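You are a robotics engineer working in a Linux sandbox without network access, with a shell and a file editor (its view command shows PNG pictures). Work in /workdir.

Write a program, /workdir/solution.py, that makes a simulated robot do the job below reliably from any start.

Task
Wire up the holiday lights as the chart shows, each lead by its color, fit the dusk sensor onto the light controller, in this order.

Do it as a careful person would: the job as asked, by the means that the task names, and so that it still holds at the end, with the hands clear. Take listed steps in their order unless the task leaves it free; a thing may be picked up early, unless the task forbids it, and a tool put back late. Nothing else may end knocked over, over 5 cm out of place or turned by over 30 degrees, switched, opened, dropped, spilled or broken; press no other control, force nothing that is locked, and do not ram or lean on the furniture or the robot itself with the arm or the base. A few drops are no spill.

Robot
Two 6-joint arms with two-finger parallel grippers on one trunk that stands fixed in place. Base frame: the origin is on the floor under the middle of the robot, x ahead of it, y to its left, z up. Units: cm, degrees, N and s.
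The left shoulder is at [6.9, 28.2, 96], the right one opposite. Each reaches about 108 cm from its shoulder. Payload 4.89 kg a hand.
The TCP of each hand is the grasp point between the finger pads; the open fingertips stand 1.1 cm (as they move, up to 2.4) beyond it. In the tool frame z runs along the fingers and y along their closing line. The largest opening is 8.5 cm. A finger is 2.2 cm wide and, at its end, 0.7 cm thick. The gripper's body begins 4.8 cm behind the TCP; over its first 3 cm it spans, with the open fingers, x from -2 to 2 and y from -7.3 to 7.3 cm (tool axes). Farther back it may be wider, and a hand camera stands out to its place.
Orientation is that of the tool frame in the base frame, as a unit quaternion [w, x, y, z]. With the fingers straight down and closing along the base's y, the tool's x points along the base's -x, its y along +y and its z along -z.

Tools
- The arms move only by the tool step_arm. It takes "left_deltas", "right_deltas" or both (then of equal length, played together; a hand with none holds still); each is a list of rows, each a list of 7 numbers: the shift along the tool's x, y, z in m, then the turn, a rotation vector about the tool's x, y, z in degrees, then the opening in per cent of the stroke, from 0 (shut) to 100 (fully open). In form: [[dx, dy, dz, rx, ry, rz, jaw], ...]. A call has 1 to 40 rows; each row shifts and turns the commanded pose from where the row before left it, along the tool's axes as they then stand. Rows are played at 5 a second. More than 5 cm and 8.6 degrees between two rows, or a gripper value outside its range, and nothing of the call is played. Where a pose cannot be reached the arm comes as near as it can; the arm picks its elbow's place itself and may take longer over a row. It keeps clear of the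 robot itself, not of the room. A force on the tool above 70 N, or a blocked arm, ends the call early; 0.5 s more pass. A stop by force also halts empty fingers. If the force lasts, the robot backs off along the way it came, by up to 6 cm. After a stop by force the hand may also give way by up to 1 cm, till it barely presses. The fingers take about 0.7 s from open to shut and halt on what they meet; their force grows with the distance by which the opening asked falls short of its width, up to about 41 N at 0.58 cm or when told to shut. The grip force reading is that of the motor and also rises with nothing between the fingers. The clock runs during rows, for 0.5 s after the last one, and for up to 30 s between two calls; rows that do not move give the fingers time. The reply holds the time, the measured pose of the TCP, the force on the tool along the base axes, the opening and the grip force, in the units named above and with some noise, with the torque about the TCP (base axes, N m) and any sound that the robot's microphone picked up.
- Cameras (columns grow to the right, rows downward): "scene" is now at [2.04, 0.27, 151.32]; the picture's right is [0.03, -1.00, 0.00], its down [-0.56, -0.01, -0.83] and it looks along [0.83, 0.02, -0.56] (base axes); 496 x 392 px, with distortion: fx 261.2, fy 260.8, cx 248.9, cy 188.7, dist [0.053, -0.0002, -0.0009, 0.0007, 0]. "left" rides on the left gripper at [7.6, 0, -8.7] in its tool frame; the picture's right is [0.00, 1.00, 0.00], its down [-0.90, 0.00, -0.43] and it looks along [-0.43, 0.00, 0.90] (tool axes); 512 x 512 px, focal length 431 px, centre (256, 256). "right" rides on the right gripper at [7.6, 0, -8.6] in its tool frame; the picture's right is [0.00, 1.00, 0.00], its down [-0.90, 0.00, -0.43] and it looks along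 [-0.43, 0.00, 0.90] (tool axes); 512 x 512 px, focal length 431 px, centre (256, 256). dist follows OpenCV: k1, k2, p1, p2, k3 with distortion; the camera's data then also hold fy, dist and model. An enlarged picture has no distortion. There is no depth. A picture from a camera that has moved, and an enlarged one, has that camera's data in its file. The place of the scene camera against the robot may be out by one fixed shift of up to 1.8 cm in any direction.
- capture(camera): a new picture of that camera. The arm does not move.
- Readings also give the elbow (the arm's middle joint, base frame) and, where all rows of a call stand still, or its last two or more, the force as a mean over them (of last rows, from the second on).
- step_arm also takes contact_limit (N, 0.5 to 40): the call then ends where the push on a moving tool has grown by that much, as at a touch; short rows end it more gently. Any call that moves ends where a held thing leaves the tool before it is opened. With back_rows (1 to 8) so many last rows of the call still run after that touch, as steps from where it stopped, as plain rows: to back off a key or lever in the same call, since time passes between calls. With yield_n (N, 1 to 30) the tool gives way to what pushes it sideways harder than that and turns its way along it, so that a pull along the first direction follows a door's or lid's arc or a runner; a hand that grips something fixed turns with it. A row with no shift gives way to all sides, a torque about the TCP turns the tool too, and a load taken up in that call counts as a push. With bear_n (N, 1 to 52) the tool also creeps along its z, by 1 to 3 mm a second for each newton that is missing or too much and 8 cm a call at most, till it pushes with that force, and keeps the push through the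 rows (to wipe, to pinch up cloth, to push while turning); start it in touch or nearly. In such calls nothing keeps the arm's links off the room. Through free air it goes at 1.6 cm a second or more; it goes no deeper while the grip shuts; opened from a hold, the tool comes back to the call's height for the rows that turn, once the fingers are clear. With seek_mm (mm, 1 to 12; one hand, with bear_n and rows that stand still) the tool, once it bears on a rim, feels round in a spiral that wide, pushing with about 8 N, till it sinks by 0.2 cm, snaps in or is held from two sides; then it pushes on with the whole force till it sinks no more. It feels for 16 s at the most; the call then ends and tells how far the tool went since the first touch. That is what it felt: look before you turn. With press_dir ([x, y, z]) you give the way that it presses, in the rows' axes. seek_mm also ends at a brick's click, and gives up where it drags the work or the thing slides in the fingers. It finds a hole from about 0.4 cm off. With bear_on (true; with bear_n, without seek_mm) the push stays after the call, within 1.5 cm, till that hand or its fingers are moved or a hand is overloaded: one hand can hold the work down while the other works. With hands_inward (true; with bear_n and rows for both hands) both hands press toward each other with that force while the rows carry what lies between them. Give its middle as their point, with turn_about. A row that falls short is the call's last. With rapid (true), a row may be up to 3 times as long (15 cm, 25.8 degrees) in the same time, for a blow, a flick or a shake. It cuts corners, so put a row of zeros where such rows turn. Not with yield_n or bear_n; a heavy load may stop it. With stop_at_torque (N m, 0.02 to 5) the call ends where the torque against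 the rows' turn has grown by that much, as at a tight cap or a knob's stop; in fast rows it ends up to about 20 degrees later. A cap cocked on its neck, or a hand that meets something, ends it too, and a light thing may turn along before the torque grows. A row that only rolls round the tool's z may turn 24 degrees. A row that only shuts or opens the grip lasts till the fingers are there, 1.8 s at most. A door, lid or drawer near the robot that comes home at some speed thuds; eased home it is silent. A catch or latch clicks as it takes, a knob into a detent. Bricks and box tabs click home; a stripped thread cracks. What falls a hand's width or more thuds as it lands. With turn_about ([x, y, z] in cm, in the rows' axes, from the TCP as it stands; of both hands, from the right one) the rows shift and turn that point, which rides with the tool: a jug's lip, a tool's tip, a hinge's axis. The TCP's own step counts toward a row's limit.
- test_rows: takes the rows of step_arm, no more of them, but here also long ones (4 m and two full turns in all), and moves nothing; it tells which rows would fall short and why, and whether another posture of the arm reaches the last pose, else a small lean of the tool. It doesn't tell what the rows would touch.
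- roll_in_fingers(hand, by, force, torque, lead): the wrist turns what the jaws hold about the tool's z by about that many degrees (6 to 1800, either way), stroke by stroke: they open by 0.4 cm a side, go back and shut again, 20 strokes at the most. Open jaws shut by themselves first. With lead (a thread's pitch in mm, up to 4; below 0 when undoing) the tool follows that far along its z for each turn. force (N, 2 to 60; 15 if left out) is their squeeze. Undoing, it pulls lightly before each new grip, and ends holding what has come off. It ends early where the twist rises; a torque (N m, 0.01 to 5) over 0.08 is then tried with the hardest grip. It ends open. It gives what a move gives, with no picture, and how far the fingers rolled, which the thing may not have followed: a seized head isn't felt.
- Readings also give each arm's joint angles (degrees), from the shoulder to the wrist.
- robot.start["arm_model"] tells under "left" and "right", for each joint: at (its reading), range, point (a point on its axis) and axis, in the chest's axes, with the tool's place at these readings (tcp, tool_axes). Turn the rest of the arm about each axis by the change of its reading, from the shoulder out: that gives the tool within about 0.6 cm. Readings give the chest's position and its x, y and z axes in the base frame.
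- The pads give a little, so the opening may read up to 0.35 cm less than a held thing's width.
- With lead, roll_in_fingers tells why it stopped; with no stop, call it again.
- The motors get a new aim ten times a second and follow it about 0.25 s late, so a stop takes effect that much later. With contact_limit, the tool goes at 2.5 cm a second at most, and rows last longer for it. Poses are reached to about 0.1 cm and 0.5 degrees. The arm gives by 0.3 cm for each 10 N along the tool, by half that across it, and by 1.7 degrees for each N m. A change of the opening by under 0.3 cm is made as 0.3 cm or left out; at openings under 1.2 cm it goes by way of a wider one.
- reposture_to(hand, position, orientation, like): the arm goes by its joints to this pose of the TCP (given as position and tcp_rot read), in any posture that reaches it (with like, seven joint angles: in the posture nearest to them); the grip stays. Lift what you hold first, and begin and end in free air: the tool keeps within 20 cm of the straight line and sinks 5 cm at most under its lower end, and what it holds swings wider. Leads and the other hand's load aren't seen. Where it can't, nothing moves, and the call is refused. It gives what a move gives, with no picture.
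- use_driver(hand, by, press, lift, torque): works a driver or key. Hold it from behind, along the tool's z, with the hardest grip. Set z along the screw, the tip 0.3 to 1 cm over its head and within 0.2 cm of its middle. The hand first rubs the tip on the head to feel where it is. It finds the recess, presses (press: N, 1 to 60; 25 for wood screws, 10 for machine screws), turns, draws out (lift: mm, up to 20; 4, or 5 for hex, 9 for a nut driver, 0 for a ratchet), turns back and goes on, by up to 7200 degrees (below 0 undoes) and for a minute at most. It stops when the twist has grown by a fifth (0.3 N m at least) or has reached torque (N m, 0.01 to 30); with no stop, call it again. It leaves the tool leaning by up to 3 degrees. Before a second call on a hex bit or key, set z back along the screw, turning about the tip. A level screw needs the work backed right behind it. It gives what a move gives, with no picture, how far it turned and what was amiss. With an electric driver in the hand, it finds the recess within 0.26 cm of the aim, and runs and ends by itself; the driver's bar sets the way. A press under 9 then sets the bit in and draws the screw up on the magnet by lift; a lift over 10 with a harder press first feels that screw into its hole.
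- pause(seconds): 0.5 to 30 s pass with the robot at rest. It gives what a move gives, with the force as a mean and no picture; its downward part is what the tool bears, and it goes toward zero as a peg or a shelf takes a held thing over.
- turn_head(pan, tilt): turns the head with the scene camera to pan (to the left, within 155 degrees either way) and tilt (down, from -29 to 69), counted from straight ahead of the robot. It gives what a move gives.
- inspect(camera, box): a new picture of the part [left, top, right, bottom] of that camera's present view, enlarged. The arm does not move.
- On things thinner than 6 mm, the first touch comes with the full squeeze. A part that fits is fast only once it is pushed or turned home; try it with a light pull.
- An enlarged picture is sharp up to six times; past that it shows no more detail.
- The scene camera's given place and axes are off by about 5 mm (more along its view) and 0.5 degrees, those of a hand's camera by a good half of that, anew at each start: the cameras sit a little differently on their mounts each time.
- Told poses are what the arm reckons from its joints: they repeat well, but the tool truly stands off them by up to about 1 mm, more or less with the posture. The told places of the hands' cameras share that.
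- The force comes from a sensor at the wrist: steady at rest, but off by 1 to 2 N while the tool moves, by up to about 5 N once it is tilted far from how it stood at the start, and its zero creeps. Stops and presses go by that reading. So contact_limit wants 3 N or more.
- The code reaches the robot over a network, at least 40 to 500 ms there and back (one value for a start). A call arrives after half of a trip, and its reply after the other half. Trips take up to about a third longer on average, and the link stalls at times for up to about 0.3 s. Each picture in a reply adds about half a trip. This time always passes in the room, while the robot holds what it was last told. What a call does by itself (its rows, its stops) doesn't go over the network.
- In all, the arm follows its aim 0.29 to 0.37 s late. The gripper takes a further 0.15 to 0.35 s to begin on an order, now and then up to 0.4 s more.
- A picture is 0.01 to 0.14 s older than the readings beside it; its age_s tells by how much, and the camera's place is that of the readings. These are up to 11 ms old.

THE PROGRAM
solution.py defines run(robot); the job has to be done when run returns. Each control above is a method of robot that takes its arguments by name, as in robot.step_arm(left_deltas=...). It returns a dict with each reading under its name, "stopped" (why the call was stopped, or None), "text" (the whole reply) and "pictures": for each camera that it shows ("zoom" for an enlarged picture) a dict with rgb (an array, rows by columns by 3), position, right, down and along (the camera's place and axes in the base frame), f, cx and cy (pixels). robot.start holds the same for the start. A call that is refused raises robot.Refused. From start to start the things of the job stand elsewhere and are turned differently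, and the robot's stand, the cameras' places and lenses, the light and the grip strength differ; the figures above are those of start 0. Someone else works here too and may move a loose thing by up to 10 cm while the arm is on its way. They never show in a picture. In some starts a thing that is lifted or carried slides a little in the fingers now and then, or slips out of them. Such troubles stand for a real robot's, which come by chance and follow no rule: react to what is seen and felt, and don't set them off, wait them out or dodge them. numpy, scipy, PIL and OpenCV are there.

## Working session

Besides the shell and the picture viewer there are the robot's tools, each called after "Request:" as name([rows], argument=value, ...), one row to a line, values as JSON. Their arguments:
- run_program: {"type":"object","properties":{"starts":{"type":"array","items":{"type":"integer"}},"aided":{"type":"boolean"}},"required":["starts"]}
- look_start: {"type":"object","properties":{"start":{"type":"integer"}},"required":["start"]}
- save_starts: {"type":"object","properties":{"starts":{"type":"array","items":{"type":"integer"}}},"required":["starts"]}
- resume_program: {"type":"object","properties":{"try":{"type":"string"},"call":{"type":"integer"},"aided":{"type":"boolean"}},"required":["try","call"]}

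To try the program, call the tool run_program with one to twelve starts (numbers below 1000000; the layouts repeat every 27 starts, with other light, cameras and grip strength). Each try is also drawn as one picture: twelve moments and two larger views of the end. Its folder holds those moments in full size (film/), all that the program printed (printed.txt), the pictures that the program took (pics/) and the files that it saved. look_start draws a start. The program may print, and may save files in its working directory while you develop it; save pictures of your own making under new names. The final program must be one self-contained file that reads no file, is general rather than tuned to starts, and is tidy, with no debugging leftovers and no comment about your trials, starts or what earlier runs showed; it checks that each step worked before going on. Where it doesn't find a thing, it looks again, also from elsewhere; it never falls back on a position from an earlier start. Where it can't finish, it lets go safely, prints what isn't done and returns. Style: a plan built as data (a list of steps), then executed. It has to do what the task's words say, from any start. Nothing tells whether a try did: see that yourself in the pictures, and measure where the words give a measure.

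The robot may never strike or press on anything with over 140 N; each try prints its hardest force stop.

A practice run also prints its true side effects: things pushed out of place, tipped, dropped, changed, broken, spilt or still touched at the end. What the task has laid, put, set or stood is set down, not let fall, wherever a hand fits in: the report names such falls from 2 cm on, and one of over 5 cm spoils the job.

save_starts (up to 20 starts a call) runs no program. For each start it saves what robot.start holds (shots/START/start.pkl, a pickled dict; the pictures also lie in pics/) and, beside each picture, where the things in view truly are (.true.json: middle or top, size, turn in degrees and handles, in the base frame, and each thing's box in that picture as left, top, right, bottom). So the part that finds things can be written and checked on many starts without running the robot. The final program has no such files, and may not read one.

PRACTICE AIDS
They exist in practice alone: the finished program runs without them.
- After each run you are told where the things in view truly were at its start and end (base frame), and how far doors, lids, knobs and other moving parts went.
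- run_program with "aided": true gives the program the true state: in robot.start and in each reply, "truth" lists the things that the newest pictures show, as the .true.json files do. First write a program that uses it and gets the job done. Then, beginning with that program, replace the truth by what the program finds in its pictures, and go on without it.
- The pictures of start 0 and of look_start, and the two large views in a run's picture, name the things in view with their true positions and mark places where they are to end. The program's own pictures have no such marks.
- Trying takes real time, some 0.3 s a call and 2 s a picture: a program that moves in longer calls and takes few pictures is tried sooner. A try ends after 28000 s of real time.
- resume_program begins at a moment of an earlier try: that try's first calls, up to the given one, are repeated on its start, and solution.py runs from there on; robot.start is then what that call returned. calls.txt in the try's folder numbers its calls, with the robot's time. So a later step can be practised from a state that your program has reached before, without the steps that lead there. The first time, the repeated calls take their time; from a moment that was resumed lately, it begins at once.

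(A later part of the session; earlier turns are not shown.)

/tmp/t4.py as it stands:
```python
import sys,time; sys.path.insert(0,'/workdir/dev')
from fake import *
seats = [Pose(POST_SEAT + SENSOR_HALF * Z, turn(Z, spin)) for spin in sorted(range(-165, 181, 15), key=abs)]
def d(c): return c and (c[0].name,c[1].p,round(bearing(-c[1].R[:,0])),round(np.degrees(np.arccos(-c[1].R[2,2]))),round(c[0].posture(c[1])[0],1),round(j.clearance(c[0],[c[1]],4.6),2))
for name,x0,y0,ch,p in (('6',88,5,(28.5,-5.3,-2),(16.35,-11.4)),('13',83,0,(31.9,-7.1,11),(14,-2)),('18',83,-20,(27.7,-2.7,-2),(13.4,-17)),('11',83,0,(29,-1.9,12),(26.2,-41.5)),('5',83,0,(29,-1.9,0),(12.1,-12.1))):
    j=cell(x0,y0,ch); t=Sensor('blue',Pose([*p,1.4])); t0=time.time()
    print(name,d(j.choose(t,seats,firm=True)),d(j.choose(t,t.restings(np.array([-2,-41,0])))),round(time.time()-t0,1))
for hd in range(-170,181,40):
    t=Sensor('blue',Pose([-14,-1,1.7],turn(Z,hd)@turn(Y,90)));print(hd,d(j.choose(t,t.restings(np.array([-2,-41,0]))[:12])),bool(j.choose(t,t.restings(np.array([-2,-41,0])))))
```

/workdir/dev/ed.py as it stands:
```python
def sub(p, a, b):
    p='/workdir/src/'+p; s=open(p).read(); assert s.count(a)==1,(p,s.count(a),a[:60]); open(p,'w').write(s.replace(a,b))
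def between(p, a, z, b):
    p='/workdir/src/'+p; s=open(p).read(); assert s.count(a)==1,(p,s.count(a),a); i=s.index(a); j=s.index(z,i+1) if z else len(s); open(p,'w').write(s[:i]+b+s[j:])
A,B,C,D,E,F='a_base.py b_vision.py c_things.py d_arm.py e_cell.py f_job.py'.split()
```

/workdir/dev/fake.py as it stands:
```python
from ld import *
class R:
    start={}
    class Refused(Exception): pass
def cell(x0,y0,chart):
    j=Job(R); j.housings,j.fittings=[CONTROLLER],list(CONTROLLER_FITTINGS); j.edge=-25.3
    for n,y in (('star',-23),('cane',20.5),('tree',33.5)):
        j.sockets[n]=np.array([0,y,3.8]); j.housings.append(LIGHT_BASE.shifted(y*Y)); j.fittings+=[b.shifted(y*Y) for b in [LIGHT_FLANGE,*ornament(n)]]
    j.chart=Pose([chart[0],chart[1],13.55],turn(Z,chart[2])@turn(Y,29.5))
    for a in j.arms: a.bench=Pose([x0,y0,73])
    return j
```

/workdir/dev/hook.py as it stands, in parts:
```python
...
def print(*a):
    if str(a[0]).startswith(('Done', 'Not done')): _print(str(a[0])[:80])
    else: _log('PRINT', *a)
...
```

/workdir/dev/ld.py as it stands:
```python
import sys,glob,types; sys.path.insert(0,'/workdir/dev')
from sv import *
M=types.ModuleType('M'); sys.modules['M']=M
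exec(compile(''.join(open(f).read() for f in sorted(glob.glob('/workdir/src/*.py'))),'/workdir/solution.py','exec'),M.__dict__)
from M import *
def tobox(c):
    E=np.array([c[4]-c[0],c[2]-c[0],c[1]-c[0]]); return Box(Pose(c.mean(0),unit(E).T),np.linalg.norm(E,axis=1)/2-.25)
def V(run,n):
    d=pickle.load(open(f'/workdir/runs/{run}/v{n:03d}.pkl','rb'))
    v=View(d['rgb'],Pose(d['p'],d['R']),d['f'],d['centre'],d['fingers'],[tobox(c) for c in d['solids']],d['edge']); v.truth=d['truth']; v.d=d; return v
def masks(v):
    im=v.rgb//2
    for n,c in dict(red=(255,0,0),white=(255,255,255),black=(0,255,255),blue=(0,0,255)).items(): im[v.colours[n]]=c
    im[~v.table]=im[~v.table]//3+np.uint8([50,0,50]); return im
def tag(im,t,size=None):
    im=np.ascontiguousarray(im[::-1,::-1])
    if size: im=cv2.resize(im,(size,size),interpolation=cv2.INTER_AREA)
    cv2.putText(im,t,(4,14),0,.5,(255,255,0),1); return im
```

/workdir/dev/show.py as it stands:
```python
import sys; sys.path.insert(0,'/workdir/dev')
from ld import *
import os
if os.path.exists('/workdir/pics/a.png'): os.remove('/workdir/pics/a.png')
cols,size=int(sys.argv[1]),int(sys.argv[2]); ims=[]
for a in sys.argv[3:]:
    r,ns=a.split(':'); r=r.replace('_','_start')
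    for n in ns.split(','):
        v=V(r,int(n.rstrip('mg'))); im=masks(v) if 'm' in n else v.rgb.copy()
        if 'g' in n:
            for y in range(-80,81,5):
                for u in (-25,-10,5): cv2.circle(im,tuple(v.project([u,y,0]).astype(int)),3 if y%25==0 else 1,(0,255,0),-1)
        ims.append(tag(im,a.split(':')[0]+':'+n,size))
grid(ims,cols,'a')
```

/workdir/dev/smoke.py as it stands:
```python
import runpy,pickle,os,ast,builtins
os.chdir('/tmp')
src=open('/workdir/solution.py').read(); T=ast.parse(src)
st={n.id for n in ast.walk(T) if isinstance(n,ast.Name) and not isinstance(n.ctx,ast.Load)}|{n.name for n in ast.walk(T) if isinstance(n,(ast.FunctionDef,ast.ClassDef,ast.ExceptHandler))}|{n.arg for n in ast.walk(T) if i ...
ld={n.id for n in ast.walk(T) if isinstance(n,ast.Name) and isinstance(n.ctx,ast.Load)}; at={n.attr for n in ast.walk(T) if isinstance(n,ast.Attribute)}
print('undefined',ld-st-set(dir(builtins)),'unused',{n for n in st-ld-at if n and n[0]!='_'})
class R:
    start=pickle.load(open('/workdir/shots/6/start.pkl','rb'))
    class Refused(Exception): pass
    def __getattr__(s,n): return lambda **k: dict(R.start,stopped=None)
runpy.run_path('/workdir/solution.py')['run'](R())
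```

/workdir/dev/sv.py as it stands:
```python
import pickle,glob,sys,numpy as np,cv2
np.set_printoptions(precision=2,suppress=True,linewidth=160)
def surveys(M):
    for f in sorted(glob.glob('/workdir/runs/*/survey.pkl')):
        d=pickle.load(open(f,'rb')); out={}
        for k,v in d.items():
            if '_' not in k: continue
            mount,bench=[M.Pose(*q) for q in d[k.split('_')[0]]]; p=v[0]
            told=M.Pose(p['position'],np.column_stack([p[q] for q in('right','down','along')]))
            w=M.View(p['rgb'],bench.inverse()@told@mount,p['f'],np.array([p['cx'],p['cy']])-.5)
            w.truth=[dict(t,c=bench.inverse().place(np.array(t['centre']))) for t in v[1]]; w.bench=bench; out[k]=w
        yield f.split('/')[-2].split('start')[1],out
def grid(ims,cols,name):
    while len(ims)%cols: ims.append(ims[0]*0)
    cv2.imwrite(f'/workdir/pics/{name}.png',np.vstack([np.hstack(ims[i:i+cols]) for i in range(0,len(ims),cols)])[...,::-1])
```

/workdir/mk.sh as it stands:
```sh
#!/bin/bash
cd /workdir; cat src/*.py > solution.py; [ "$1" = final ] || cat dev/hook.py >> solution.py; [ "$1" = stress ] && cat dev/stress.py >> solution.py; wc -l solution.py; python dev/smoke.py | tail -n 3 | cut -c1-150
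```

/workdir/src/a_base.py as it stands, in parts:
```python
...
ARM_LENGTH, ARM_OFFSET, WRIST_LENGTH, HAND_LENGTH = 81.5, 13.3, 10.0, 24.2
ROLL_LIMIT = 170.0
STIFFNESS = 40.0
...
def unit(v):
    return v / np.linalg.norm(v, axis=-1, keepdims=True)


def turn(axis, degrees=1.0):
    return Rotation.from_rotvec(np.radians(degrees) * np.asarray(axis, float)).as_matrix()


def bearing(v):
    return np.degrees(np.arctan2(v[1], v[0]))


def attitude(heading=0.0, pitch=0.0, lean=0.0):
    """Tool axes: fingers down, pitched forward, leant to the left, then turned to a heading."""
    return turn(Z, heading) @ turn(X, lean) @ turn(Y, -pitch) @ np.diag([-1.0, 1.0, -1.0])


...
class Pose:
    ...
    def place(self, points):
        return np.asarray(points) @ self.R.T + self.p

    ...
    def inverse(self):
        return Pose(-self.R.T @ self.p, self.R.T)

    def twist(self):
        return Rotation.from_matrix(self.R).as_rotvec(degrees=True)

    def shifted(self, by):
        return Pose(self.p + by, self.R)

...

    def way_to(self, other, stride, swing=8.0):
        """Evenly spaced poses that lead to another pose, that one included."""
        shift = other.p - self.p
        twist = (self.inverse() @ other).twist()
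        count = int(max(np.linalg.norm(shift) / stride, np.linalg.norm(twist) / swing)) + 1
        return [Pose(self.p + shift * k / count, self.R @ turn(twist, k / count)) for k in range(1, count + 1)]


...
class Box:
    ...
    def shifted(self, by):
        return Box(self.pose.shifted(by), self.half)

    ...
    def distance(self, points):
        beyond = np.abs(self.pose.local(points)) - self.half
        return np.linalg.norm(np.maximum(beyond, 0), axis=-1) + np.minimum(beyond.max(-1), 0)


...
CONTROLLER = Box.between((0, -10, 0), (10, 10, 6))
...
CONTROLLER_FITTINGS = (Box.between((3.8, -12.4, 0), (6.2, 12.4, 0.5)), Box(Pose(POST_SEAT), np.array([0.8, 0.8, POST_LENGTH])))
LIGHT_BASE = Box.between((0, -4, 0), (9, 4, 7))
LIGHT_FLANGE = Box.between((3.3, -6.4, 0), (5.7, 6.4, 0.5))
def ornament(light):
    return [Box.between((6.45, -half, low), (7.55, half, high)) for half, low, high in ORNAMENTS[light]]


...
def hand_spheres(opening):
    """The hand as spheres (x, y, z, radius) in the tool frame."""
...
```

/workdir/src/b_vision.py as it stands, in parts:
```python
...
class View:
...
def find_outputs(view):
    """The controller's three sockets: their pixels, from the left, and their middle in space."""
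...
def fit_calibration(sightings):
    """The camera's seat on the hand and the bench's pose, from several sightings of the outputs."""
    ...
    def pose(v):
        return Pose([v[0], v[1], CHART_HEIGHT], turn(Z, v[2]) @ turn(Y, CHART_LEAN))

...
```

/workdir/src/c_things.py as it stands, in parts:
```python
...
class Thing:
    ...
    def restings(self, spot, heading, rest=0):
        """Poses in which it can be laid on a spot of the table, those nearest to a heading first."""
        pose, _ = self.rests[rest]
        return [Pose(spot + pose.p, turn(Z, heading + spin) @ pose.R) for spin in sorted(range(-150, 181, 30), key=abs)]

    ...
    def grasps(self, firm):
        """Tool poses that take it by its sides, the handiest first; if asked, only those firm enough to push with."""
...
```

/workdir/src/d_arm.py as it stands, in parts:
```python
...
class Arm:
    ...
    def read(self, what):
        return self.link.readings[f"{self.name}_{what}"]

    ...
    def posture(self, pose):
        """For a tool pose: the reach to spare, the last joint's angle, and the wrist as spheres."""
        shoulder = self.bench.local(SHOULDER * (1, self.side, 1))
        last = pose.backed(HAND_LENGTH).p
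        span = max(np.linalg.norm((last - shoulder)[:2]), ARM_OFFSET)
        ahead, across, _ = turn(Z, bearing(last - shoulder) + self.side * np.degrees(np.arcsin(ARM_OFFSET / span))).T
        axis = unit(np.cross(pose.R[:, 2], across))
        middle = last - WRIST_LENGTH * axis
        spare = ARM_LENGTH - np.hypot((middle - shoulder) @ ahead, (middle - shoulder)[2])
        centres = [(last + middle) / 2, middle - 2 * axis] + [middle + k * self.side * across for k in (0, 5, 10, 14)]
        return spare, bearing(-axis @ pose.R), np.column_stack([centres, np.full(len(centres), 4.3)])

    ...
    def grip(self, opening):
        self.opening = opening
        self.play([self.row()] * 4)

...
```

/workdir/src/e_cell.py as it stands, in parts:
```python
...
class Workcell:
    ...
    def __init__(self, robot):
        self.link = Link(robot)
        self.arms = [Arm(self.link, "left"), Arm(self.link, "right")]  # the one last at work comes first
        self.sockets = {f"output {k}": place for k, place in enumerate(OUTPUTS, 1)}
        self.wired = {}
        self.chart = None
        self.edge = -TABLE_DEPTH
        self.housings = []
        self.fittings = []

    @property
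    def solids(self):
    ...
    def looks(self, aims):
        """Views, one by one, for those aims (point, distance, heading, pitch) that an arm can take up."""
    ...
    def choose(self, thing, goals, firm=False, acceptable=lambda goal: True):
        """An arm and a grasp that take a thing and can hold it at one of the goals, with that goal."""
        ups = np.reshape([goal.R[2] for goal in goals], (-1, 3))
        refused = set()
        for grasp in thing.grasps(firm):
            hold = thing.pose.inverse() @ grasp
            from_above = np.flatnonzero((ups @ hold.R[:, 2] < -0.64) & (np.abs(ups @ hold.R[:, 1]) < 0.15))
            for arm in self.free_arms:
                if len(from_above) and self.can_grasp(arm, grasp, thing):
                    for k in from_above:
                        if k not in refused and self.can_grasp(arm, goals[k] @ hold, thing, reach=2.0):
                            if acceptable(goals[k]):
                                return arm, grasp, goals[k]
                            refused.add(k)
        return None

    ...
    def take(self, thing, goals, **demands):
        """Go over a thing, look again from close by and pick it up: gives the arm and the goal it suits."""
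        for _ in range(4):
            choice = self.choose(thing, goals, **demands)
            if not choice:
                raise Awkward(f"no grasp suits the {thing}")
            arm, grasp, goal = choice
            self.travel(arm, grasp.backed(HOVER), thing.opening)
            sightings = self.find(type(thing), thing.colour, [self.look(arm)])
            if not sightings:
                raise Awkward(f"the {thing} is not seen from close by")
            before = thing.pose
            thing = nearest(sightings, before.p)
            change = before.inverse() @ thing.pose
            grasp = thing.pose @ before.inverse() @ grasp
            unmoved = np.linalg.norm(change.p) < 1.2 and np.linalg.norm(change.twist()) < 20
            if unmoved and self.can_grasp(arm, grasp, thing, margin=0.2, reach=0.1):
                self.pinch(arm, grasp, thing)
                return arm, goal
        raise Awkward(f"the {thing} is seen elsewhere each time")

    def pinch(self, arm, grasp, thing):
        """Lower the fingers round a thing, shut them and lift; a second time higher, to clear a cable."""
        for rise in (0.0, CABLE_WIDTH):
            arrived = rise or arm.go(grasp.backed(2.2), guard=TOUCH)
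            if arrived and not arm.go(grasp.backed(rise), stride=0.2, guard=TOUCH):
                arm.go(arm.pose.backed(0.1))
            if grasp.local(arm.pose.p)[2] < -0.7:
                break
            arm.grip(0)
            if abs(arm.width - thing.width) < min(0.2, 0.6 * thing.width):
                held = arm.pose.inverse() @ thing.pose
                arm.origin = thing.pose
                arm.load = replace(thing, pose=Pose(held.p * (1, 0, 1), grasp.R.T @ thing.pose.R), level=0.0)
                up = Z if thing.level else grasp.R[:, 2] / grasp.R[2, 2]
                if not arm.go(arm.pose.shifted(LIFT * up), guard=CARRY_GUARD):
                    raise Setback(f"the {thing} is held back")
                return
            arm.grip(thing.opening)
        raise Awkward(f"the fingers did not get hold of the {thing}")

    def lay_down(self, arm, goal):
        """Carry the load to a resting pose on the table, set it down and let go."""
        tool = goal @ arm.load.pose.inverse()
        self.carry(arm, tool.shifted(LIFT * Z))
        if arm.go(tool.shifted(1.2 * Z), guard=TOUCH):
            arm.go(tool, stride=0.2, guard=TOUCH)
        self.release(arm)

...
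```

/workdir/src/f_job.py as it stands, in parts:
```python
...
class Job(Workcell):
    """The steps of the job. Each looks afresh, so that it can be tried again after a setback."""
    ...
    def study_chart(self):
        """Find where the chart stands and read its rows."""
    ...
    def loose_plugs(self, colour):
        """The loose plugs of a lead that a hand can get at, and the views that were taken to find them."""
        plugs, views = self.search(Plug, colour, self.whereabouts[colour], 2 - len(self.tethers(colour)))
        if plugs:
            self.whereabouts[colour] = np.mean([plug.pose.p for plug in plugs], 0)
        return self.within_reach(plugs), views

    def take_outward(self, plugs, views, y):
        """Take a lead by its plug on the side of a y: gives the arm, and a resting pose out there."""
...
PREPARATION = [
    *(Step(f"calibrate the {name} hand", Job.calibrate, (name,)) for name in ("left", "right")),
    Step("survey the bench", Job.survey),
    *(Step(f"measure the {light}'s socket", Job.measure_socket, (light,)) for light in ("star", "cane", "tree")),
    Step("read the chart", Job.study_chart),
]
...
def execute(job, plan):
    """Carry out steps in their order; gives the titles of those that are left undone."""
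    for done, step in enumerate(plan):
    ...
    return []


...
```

View /workdir/pics/a.png

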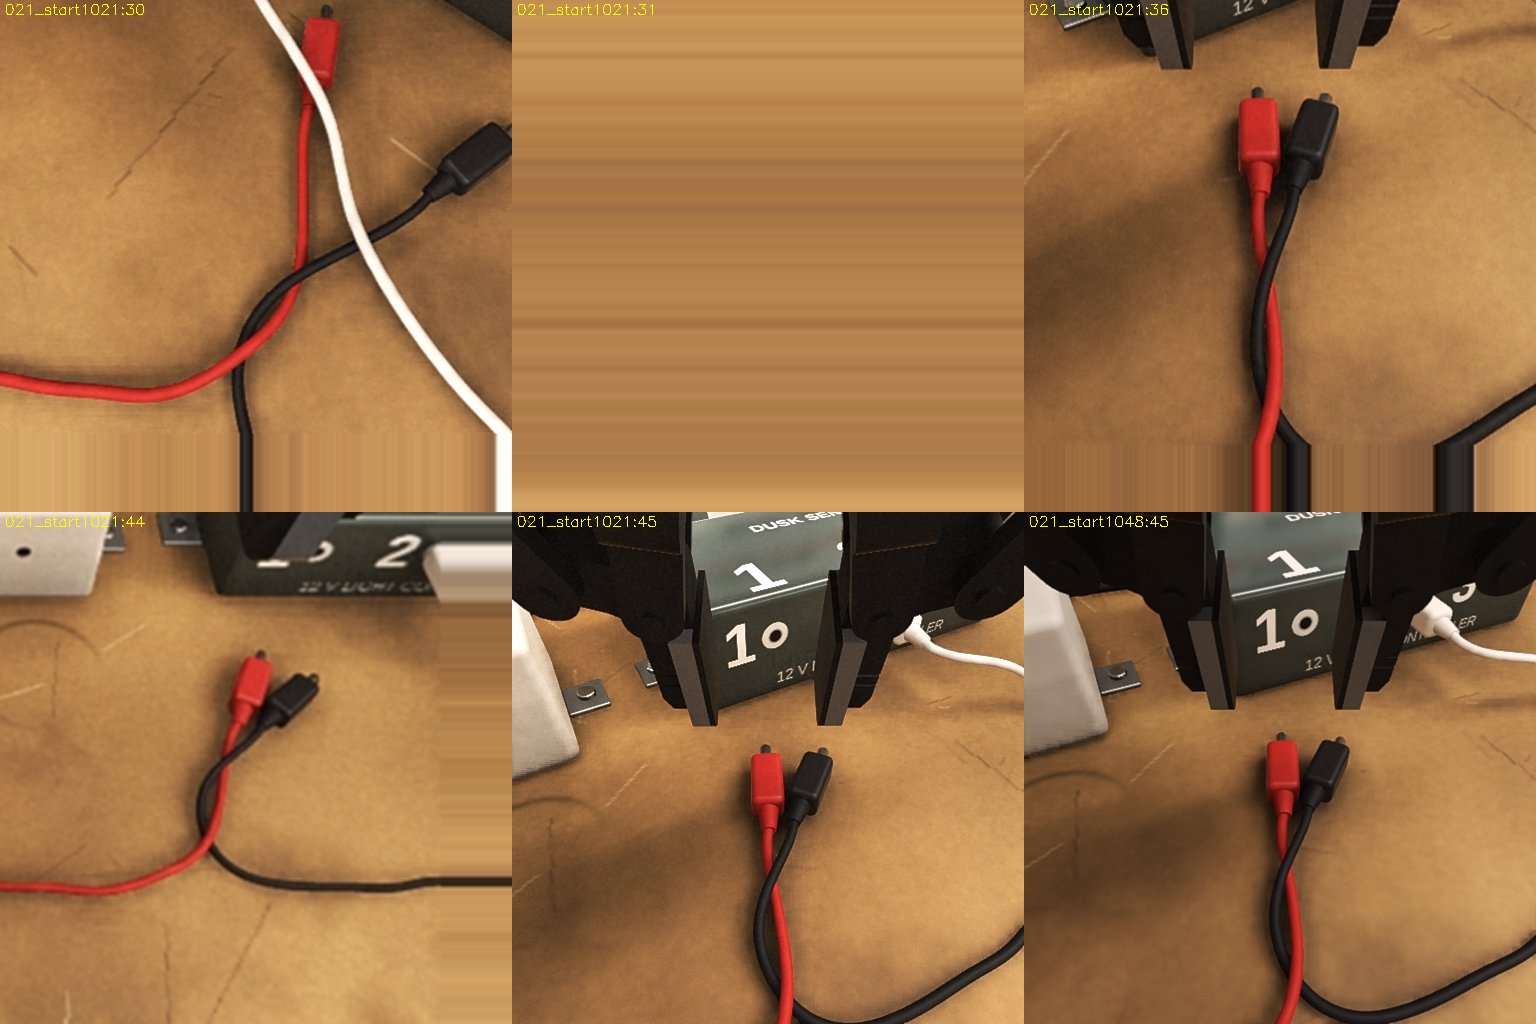

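```bash
cd /workdir && head -3 runs/021_start1031/calls.txt | cut -c1-200; grep -E " 6(1[0-9]|2[0-3])(\.[0-9])? s" runs/021_start1031/calls.txt | cut -c1-300; grep -E " 3(3[0-9]|4[0-9])(\.[0-9])? s" runs/021_start1021/calls.txt | cut -c1-100;  grep -E " 3(2[5-9]|3[0-9])(\.[0-9])? s" runs/021_start1048/calls.txt | cut -c1-100; grep -m1 "STEP plug the red" runs/021_start10{21,48}/log.txt; grep -A3 "look 5[2468] " runs/021_start1031/log.txt | grep "r 1[23]" | cut -c1-250; cat > /tmp/t10.py <<'EOF'
import sys,time; sys.path.insert(0,'/workdir/dev')
from fake import *
j=cell(83,0,(29,-1.9,0)); H=hand_spheres(4.6)
for p in ([11.88,-11.93,2.85],[11.72,-11.78,3.69]):
    P=Pose(p,attitude(-40,15)); W=P.place(H[:,:3])
    D=np.array([b.distance(W)-H[:,3] for b in j.solids])
    for k in np.argsort(D.min(0))[:5]: print(H[k].round(2),W[k].round(1),D[:,k].argmin(),D[:,k].min().round(2))
    print()
EOF
python /tmp/t10.py
```

```text
1 2.7 s step_arm
2 4.9 s step_arm
3 5.3 s capture
232 612.5 s step_arm
233 612.9 s capture
234 617.2 s step_arm
235 620.8 s step_arm
236 622.7 s step_arm
124 331.7 s step_arm
125 334.4 s step_arm
126 336.9 s step_arm
127 339.2 s step_arm
128 342.2 s step_arm
129 345.5 s step_arm
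130 348.2 s step_arm
131 348.6 s capture
125 325.6 s step_arm
126 328.0 s step_arm
127 330.3 s step_arm
128 332.8 s step_arm
129 336.2 s step_arm
130 338.8 s step_arm
131 339.2 s capture
runs/021_start1021/log.txt:[342] STEP plug the red lead into output 1 cpu9
runs/021_start1048/log.txt:[333] STEP plug the red lead into output 1 cpu8
[645]     . r 12 [ 12.01 -11.85   4.07] hd-43 tilt16 F [ 1.  -0.4  0. ] w 4.64  
[667]     . r 13 [ 12.09 -11.53   4.48] hd-46 tilt16 F [-0.  -0.3  0. ] w 4.64  
[689]     . r 12 [ 12.   -11.79   4.1 ] hd-43 tilt16 F [ 0.   0.2 -0.1] w 4.64  
[712]     . r 13 [ 12.   -11.7    4.02] hd-43 tilt16 F [-0.  -0.4 -0.5] w 4.64  
[ 0.   2.3 -4.2  1.9] [12.5 -9.5  6.9] 0 0.78
[ 0.   2.3 -4.2  1.9] [12.5 -9.5  6.9] 0 0.78
[ 8.1   0.   -9.8   1.95] [ 3.9 -5.3 10.2] 5 1.09
[ 0.  -2.3 -4.2  1.9] [  9.6 -13.    6.9] 0 1.23
[ 0.  -2.3 -4.2  1.9] [  9.6 -13.    6.9] 0 1.23

[ 0.   2.3 -4.2  1.9] [12.4 -9.3  7.7] 0 1.04
[ 0.   2.3 -4.2  1.9] [12.4 -9.3  7.7] 0 1.04
[ 0.  -2.3 -4.2  1.9] [  9.4 -12.8   7.7] 0 1.44
[ 0.  -2.3 -4.2  1.9] [  9.4 -12.8   7.7] 0 1.44
[ 0.9  3.1 -2.3  1. ] [12.6 -8.5  5.7] 0 1.59
```

```bash
cd /workdir && cat > solution.py <<'EOF'
def run(robot):
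    rows=[[0,0,0.002,0,0,0,54.1]]*11+[[0,0,0,0,0,0,54.1]]
    print(robot.test_rows(right_deltas=rows)['text'][:400])
    for k in range(3):
        r=robot.step_arm(right_deltas=rows[4*k:4*k+4],contact_limit=4)
        print(r['right_position'],r['right_ft_force'],r['right_joint angles'],r['stopped'])
    print(r['text'][:300])
    robot.inspect(camera='scene',box=[200,100,400,300])
EOF
```

```text
(no output)
```

Request:
resume_program(try="021_start1031", call=234)

```text
start 1031: the program ran to its end; ended at 624 s after 5 calls; force stops 0; side effects: none; picture: runs/022_start1031/film.png
truly, at the start (base frame, cm): red lead middle [66.5, -5.6, 73.3]; red plug middle [73.1, 6.5, 73.7], turned -75.0 degrees; red plug middle [78.3, -12.8, 73.7], turned -75.0 degrees; white lead middle [65.2, 19.4, 73.3]; white plug middle [68.4, 32.8, 73.7], turned -60.0 degrees; white plug middle [78.5, 15.6, 73.7], turned -60.0 degrees; black lead middle [71.0, -28.3, 73.3]; black plug middle [79.4, -17.2, 73.7], turned -83.0 degrees; black plug middle [81.7, -37.1, 73.7], turned -83.0 degrees; light controller middle [88.0, 0.0, 77.2], turned -90.0 degrees; dusk sensor middle [95.1, -12.2, 74.4], turned -6.0 degrees
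truly, at the end (base frame, cm): red lead middle [73.7, 19.7, 75.2]; red plug middle [81.6, 33.5, 76.8], turned -90.0 degrees; red plug middle [81.6, 6.0, 76.8], turned -91.0 degrees; white lead middle [76.4, -14.9, 74.7]; white plug middle [81.5, -23.0, 76.8], turned -90.0 degrees; white plug middle [81.6, -0.1, 76.8], turned -89.0 degrees; black lead middle [74.7, 9.1, 74.7]; black plug middle [81.6, -6.0, 76.8], turned -91.0 degrees; black plug middle [81.6, 20.5, 76.8], turned -90.0 degrees; light controller middle [88.0, 0.0, 77.2], turned -90.0 degrees; dusk sensor middle [95.1, -12.2, 74.4], turned -6.0 degrees; wiring chart middle [114.9, -15.0, 86.3], turned -104.0 degrees
every row is in reach
[94.62, -11.67, 77.27] [0.5, -0.1, 0.7] [13.8, 76.6, 0.0, 23.2, 108.1, 102.3, 55.0] None
[94.72, -11.7, 77.01] [0.6, 1.0, -0.4] [13.8, 77.1, 0.0, 22.8, 108.5, 102.3, 54.9] None
[94.84, -11.63, 76.93] [0.3, 0.1, -0.2] [13.8, 77.3, 0.0, 22.8, 109.2, 102.1, 54.7] None
time_s: 622.8
left_position: [49.78, 50.1, 105.93]
left_tcp_rot: [0.09, 0.0, 0.996, -0.003]
left_ft_force: [-1.6, 0.5, 1.5]
left_moment: [-0.08, -0.19, 0.0]
left_grip_width: 8.53
left_grip_force: 0.2
left_joint angles: [-30.9, -13.2, 0.0, 116.8, 112.2, 84.6, -30.5]
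left_elbow: [-2.0, 36.39, 137.41]
```

```bash
cd /workdir && ls runs/022_start1031/pics runs/022_start1031/film; python - <<'EOF'
import cv2,glob,numpy as np
f=cv2.imread('/workdir/runs/022_start1031/film.png'); print(f.shape)
z=cv2.imread(sorted(glob.glob('/workdir/runs/022_start1031/pics/*.png'))[-1])
h=f.shape[0]; big=f[int(h*0.58):]
z=cv2.resize(z,(big.shape[0],big.shape[0]))
im=np.hstack([big,z]); cv2.imwrite('/workdir/pics/a.png',cv2.resize(im,None,fx=1800/im.shape[1],fy=1800/im.shape[1],interpolation=cv2.INTER_AREA))
EOF
```

```text
runs/022_start1031/film:
00_0s.png
01_27s.png
02_52s.png
03_82s.png
04_111s.png
05_144s.png
06_194s.png
07_244s.png
08_316s.png
09_399s.png
10_499s.png
11_624s.png

runs/022_start1031/pics:
283_zoom.json
283_zoom.png
(1000, 1280, 3)
```

View /workdir/pics/a.png

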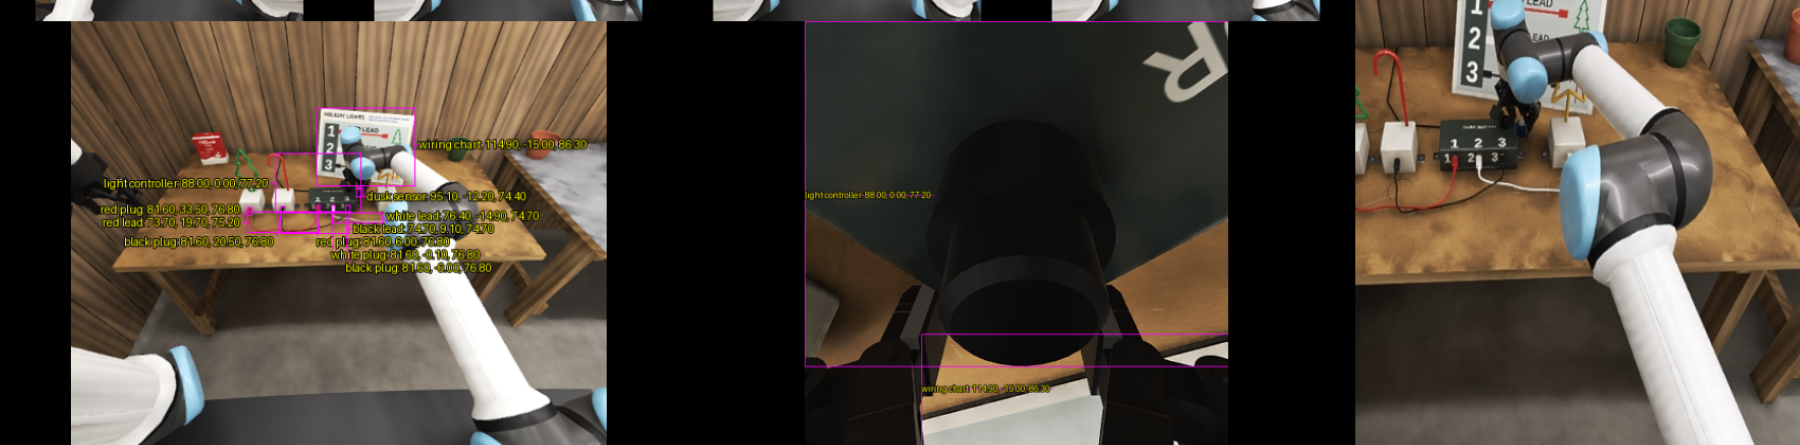

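```bash
cd /workdir && cat > /tmp/t11.py <<'EOF'
import sys,time; sys.path.insert(0,'/workdir/dev')
from fake import *
S=pickle.load(open('/workdir/shots/6/start.pkl','rb')); m=S['arm_model']['right']
J=m['joints'] if isinstance(m,dict) and 'joints' in m else None
if J is None: print(str(m)[:600]); sys.exit()
def fk(q):
    T=Pose(); pts=[]
    for j,a in zip(J,q):
        p,ax=np.array(j['point'],float),np.array(j['axis'],float); pts.append((T.place(p),T.R@ax))
        if np.linalg.norm(ax)>0:
            R=turn(unit(ax),a-j['at']); T=T@Pose(p-R@p,R)
    return pts,T.place(m['tcp'])
off=np.array([-83,0,23.])
pts,t=fk([13.8,77.3,0,22.8,109.2,102.1,54.7])
for p,a in pts: print((p+off).round(1),a.round(2))
print(t+off)
j=cell(83,0,(31.9,-15,-14)); a=j.arms[1]; P=Pose([11.84,-11.63,3.93],attitude(-43,15)); sp,roll,W=a.posture(P); print(sp,roll); 
for w in W: print(w.round(1), min(b.distance(w[:3])-w[3] for b in j.solids).round(1))
EOF
python /tmp/t11.py; python - <<'EOF'
import cv2
z=cv2.imread('/workdir/runs/022_start1031/pics/283_zoom.png'); h=z.shape[0]; print(z.shape)
cv2.imwrite('/workdir/pics/a.png',cv2.resize(z[:int(h*.45),int(h*.15):int(h*.65)],(800,720),interpolation=cv2.INTER_CUBIC))
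EOF
```

```text
{'at': [3.38, 16.14, 0.0, 91.67, 107.81, 90.01, 3.37], 'range': [[-170.0, 170.0], [-95.0, 112.0], [0.0, 0.0], [2.0, 164.0], [-66.0, 273.0], [-170.0, 170.0], [-175.0, 175.0]], 'point': [[6.0, -42.0, 0.0], [5.19, -28.22, 0.0], [5.19, -28.22, 0.0], [17.76, -40.6, 40.82], [55.01, -38.4, 28.83], [54.26, -25.73, 28.83], [64.25, -25.14, 18.83]], 'axis': [[0.0, 0.0, 1.0], [-0.059, 0.9983, 0.0], [0.0, 0.0, 0.0], [-0.059, 0.9983, 0.0], [0.059, -0.9983, 0.0], [-0.9983, -0.059, 0.0], [0.0, -0.0002, -1.0]], 'slides': [False, False, False, False, False, False, False], 'tcp': [64.25, -25.14, 4.63], 'tool_axe
(388, 496, 3)
```

View /workdir/pics/a.png

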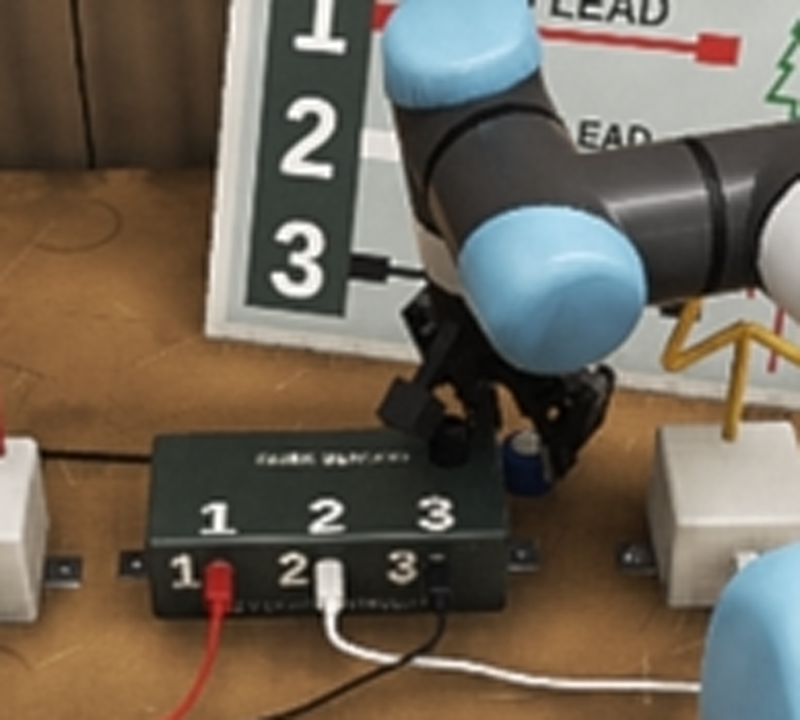

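```bash
cd /workdir && sed -i "s/^J=m.*/J=[dict(point=p,axis=a,at=t) for p,a,t in zip(m['point'],m['axis'],m['at'])]/" /tmp/t11.py && python /tmp/t11.py
```

```text
[-77. -42.  23.] [0. 0. 1.]
[-80.3 -28.6  23. ] [-0.24  0.97  0.  ]
[-80.3 -28.6  23. ] [0. 0. 0.]
[-36.9 -31.4  32.3] [-0.24  0.97 -0.  ]
[  0.6 -22.2  25.5] [ 0.24 -0.97  0.  ]
[-2.5 -9.9 25.5] [-0.96 -0.24 -0.16]
[ 9.1 -9.2 17.4] [ 0.2  -0.17 -0.97]
[ 11.98 -11.57   3.68]
1.2175753397855402 -56.04033848933234
[ 2.5 -8.6 26.6  4.3] 4.2
[ -4.3 -10.2  25.6   4.3] 7.9
[-2.3 -9.7 25.9  4.3] 6.5
[ -1.1 -14.6  25.9   4.3] 3.4
[  0.1 -19.4  25.9   4.3] 2.1
[  1.  -23.3  25.9   4.3] 1.1
```

```bash
cd /workdir/dev && cat > /tmp/e4.py <<'EOF'
from ed import *
sub(D,'''        centres = [(last + middle) / 2, middle - 2 * axis] + [middle + k * self.side * across for k in (0, 5, 10, 14)]
        return spare, bearing(-axis @ pose.R), np.column_stack([centres, np.full(len(centres), 4.3)])''',
'''        centres = [(last + middle) / 2, middle - 2 * axis] + [middle + k * self.side * across for k in (0, 5, 10, 14, 18)]
        return spare, bearing(-axis @ pose.R), np.column_stack([centres, np.full(len(centres), WRIST_RADIUS)])''')
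sub(A,'''ROLL_LIMIT = 170.0''','''WRIST_RADIUS = 5.4
ROLL_LIMIT = 170.0''')
sub(A,'''    def way_to(self''','''    def is_near(self, other, distance, degrees):
        change = self.inverse() @ other
        return np.linalg.norm(change.p) < distance and np.linalg.norm(change.twist()) < degrees

    def way_to(self''')
sub(E,'''            change = before.inverse() @ thing.pose
            grasp = thing.pose @ before.inverse() @ grasp
            unmoved = np.linalg.norm(change.p) < 1.2 and np.linalg.norm(change.twist()) < 20
            if unmoved and self''','''            grasp = thing.pose @ before.inverse() @ grasp
            if thing.pose.is_near(before, 1.2, 20) and self''')
sub(E,'''        for grasp in thing.grasps(firm):
''','''        for grasp in thing.grasps(firm):
            if any(grasp.is_near(failed, 0.7, 20) for failed in self.failed_grasps[-4:]):
                continue
''')
sub(E,'''            arm.grip(thing.opening)
        raise Awkward''','''            arm.grip(thing.opening)
        self.failed_grasps.append(grasp)
        raise Awkward''')
sub(E,'''        self.fittings = []
''','''        self.fittings = []
        self.failed_grasps = []
''')
EOF
PYTHONPATH=. python /tmp/e4.py; cd ..; sed -i "s/('5',83,0,(29,-1.9,0)/('5',83,0,(31.9,-15,-14)/; /^for hd/,\$d" /tmp/t4.py; python /tmp/t4.py; ./mk.sh; cat >> solution.py <<'EOF'
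def _run(robot):
    job = Job(robot); execute(job, PREPARATION)
    job.wired = {s: 'white' for s in job.runs['white']}
    job.whereabouts['red'] = np.array([-10, 26, 0.])
    plugs, views = job.loose_plugs('red')
    far = max(plugs, key=lambda p: p.pose.p[1])
    job.lay_down(*job.take_outward([far], views, -56))
    list(job.looks(([-8, y, 0], 44, 0, 8) for y in (-35, -5)))
EOF
```

```text
1569 solution.py
undefined set() unused set()
Not done: calibrate the left hand; calibrate the right hand; survey the bench; mTraceback (most recent call last):
  File "/tmp/t4.py", line 7, in <module>
    print(name,d(j.choose(t,seats,firm=True)),d(j.choose(t,t.restings(np.array([-2,-41,0])))),round(time.time()-t0,1))
                                                           ~~~~~~~~~~^^^^^^^^^^^^^^^^^^^^^^
TypeError: Thing.restings() missing 1 required positional argument: 'heading'
```

Request:
resume_program(try="021_start1021", call=128)

```text
start 1021: the program ran to its end; ended at 374 s after 18 calls; force stops 0; side effects: none; picture: runs/023_start1021/film.png
truly, at the start (base frame, cm): red lead middle [64.3, 10.0, 73.4]; red plug middle [67.4, 23.5, 73.7], turned -60.0 degrees; red plug middle [77.4, 6.2, 73.7], turned -59.0 degrees; white lead middle [65.0, 32.7, 73.7]; white plug middle [75.0, 42.3, 73.7], turned -93.0 degrees; white plug middle [73.8, 22.3, 73.7], turned -93.0 degrees; black lead middle [66.3, -8.6, 73.4]; black plug middle [77.5, -1.0, 73.8], turned -104.0 degrees; black plug middle [73.6, -20.2, 73.7], turned -101.0 degrees; light controller middle [88.0, 10.0, 77.2], turned -90.0 degrees; dusk sensor middle [86.2, -29.0, 74.4], turned 174.0 degrees
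truly, at the end (base frame, cm): red lead middle [68.6, 34.8, 73.4]; red plug middle [76.7, 18.4, 73.7], turned -123.0 degrees; white lead middle [73.4, -3.3, 75.5]; white plug middle [81.5, -13.0, 76.8], turned -90.0 degrees; white plug middle [81.6, 9.9, 76.8], turned -89.0 degrees; black lead middle [67.9, 10.9, 73.3]; black plug middle [75.6, 16.9, 73.8], turned -142.0 degrees; black plug middle [70.7, -7.9, 73.7], turned -160.0 degrees; light controller middle [88.0, 10.0, 77.2], turned -90.0 degrees
CRASH KeyError('white')
```

```bash
cd /workdir; sed -i 's/t.restings(np.array(\[-2,-41,0\]))/t.restings(np.array([6,-41,0]),0)/' /tmp/t4.py; python /tmp/t4.py; cat > dev/resume.py <<'EOF'
def _resumed(robot, wired):
    j = Job(robot); execute(j, PREPARATION[:2])
    j.housings, j.fittings, j.edge = [CONTROLLER], list(CONTROLLER_FITTINGS), -25.3
    for n, y in (('star', -23), ('cane', 20.5), ('tree', 33.5)):
        j.sockets[n] = np.array([0, y, 3.8]); j.housings.append(LIGHT_BASE.shifted(y * Y)); j.fittings += [b.shifted(y * Y) for b in [LIGHT_FLANGE, *ornament(n)]]
    j.study_chart()
    j.wired = {s: c for c in wired for s in j.runs[c]}
    return j
EOF
./mk.sh; cat dev/resume.py >> solution.py; cat >> solution.py <<'EOF'
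def _run(robot):
    job = _resumed(robot, ['white'])
    job.whereabouts['red'] = np.array([-10, 26, 0.])
    plugs, views = job.loose_plugs('red')
    far = max(plugs, key=lambda p: p.pose.p[1])
    job.lay_down(*job.take(far, far.restings(np.array([-15., -15, 0]), -75)))
    job.whereabouts['red'] = np.array([-10, -5, 0.])
    plugs, views = job.loose_plugs('red')
    job.lay_down(*job.take_outward(plugs, views, -56))
    list(job.looks(([-8, y, 0], 44, 0, 8) for y in (-35, -5)))
EOF
```

```text
6 None ('right', array([ 15.51, -11.37,   3.69]), 166, 40, np.float64(0.5), np.float64(0.71)) 2.0
13 None ('right', array([13.51, -2.13,  3.9 ]), -2, 23, np.float64(2.0), np.float64(0.43)) 0.3
18 ('right', array([ 13.21, -16.48,   2.78]), 110, 25, np.float64(4.4), np.float64(0.72)) ('right', array([ 13.21, -16.48,   2.78]), 110, 25, np.float64(4.4), np.float64(0.72)) 0.3
11 ('right', array([ 25.49, -41.5 ,   2.69]), 0, 33, np.float64(1.4), np.float64(0.84)) ('right', array([ 25.49, -41.5 ,   2.69]), 0, 33, np.float64(1.4), np.float64(0.84)) 0.0
5 None ('right', array([ 11.74, -11.8 ,   3.31]), -40, 21, np.float64(2.7), np.float64(0.51)) 0.2
1569 solution.py
undefined set() unused set()
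Not done: calibrate the left hand; calibrate the right hand; survey the bench; m
```

Request:
resume_program(try="021_start1021", call=128)

```text
start 1021: the program ran to its end; ended at 395 s after 36 calls; force stops 0; side effects: none; picture: runs/024_start1021/film.png
truly, at the start (base frame, cm): red lead middle [64.3, 10.0, 73.4]; red plug middle [67.4, 23.5, 73.7], turned -60.0 degrees; red plug middle [77.4, 6.2, 73.7], turned -59.0 degrees; white lead middle [65.0, 32.7, 73.7]; white plug middle [75.0, 42.3, 73.7], turned -93.0 degrees; white plug middle [73.8, 22.3, 73.7], turned -93.0 degrees; black lead middle [66.3, -8.6, 73.4]; black plug middle [77.5, -1.0, 73.8], turned -104.0 degrees; black plug middle [73.6, -20.2, 73.7], turned -101.0 degrees; light controller middle [88.0, 10.0, 77.2], turned -90.0 degrees; dusk sensor middle [86.2, -29.0, 74.4], turned 174.0 degrees
truly, at the end (base frame, cm): red lead middle [68.6, 34.8, 73.4]; red plug middle [76.7, 18.4, 73.7], turned -123.0 degrees; white lead middle [73.4, -3.3, 75.5]; white plug middle [81.5, -13.0, 76.8], turned -90.0 degrees; black lead middle [67.9, 10.9, 73.3]; black plug middle [75.6, 16.9, 73.8], turned -142.0 degrees; black plug middle [70.7, -7.9, 73.7], turned -160.0 degrees; light controller middle [88.0, 10.0, 77.2], turned -90.0 degrees
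CRASH Setback("the chart can't be read")
```

```bash
cd /workdir; grep -E "STEP|SETBACK" runs/024_start1021/log.txt | head; grep "capture" runs/021_start1021/calls.txt | head -3; ls runs/021_start1021/pics | head -4
```

```text
[342] STEP calibrate the left hand cpu0
[353] SETBACK the controller is not seen
[353] STEP calibrate the left hand cpu1
[364] SETBACK the controller is not seen
[364] STEP calibrate the left hand cpu1
[374] SETBACK the controller is not seen
[395] SETBACK the chart can't be read
3 5.9 s capture
5 8.3 s capture
7 11.2 s capture
000_left.json
000_left.png
000_right.json
000_right.png
```

```bash
cd /workdir; cat > dev/mkresume.py <<'EOF'
import sys,re; sys.path.insert(0,'/workdir/dev')
from ld import *
r=sys.argv[1]; L=open(f'/workdir/runs/{r}/log.txt').read().split('STEP survey')[0]; out={}
for name in ('left','right'):
    vs=[V(r,int(n)) for n in re.findall(r'look (\d+) '+name,L)][-5:]
    m,b=fit_calibration([(v,*find_outputs(v)) for v in vs if find_outputs(v)]); out[name]=[(q.p.tolist(),q.R.tolist()) for q in (m,b)]
print(open('/workdir/dev/resume.py').read().replace('execute(j, PREPARATION[:2])','C = '+repr(out)+'\n    for a in j.arms: a.mount, a.bench = (Pose(p, np.array(R)) for p, R in C[a.name])'))
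EOF
cat > /tmp/x.py <<'EOF'
def _run(robot):
    job = _resumed(robot, ['white'])
    job.whereabouts['red'] = np.array([-10, 26, 0.])
    plugs, views = job.loose_plugs('red')
    far = max(plugs, key=lambda p: p.pose.p[1])
    job.lay_down(*job.take(far, far.restings(np.array([-15., -15, 0]), -75)))
    job.whereabouts['red'] = np.array([-10, -5, 0.])
    plugs, views = job.loose_plugs('red')
    job.lay_down(*job.take_outward(plugs, views, -56))
    list(job.looks(([-8, y, 0], 44, 0, 8) for y in (-35, -5)))
EOF
./mk.sh; python dev/mkresume.py 021_start1021 >> solution.py; cat /tmp/x.py >> solution.py
```

```text
1569 solution.py
undefined set() unused set()
Not done: calibrate the left hand; calibrate the right hand; survey the bench; m
```

Request:
resume_program(try="021_start1021", call=128)

```text
start 1021: the program ran to its end; ended at 482 s after 40 calls; force stops 0; side effects: none; picture: runs/025_start1021/film.png
truly, at the start (base frame, cm): red lead middle [64.3, 10.0, 73.4]; red plug middle [67.4, 23.5, 73.7], turned -60.0 degrees; red plug middle [77.4, 6.2, 73.7], turned -59.0 degrees; white lead middle [65.0, 32.7, 73.7]; white plug middle [75.0, 42.3, 73.7], turned -93.0 degrees; white plug middle [73.8, 22.3, 73.7], turned -93.0 degrees; black lead middle [66.3, -8.6, 73.4]; black plug middle [77.5, -1.0, 73.8], turned -104.0 degrees; black plug middle [73.6, -20.2, 73.7], turned -101.0 degrees; light controller middle [88.0, 10.0, 77.2], turned -90.0 degrees; dusk sensor middle [86.2, -29.0, 74.4], turned 174.0 degrees
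truly, at the end (base frame, cm): red lead middle [69.4, -24.9, 74.0]; red plug middle [69.9, -44.7, 73.7], turned 27.0 degrees; red plug middle [72.4, -5.0, 73.7], turned 172.0 degrees; white lead middle [74.4, -4.4, 75.8]; white plug middle [81.5, -13.0, 76.8], turned -91.0 degrees; white plug middle [81.6, 9.9, 76.8], turned -89.0 degrees; black lead middle [65.3, -10.2, 73.4]; black plug middle [74.3, -9.2, 73.9], turned -127.0 degrees; black plug middle [73.8, -11.9, 73.7], turned -53.0 degrees; light controller middle [88.0, 10.0, 77.2], turned -90.0 degrees
```

```bash
cd /workdir; grep -E "look|take|took|SETB" runs/025_start1021/log.txt | cut -c1-80 | tr '\n' ';'; n=$(ls runs/025_start1021/v*.pkl | wc -l); python dev/show.py 4 450 025_1021:2,4,$((n-1)),$n
```

```text
[346]   look 1 left;[350]   look 2 left;[350]  take red plug [-12.76  44.68   0.7 ] hd74 up1 mis0.04;[358]   look 3 left;[372]  took left hold [-0.28  0.    2.07] goal [-15.  -15.    0.7] -75;[414]   look 4 left;[422]   look 5 right;[422]  take red plug [-14.43 -14.8    0.7 ] hd-67 up1 mis0.06;[429]   look 6 right;[443]  took right hold [-0.27 -0.    2.23] goal [-12.8 -56.    0.7] -75;[478]   look 7 right;[481]   look 8 right;
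```

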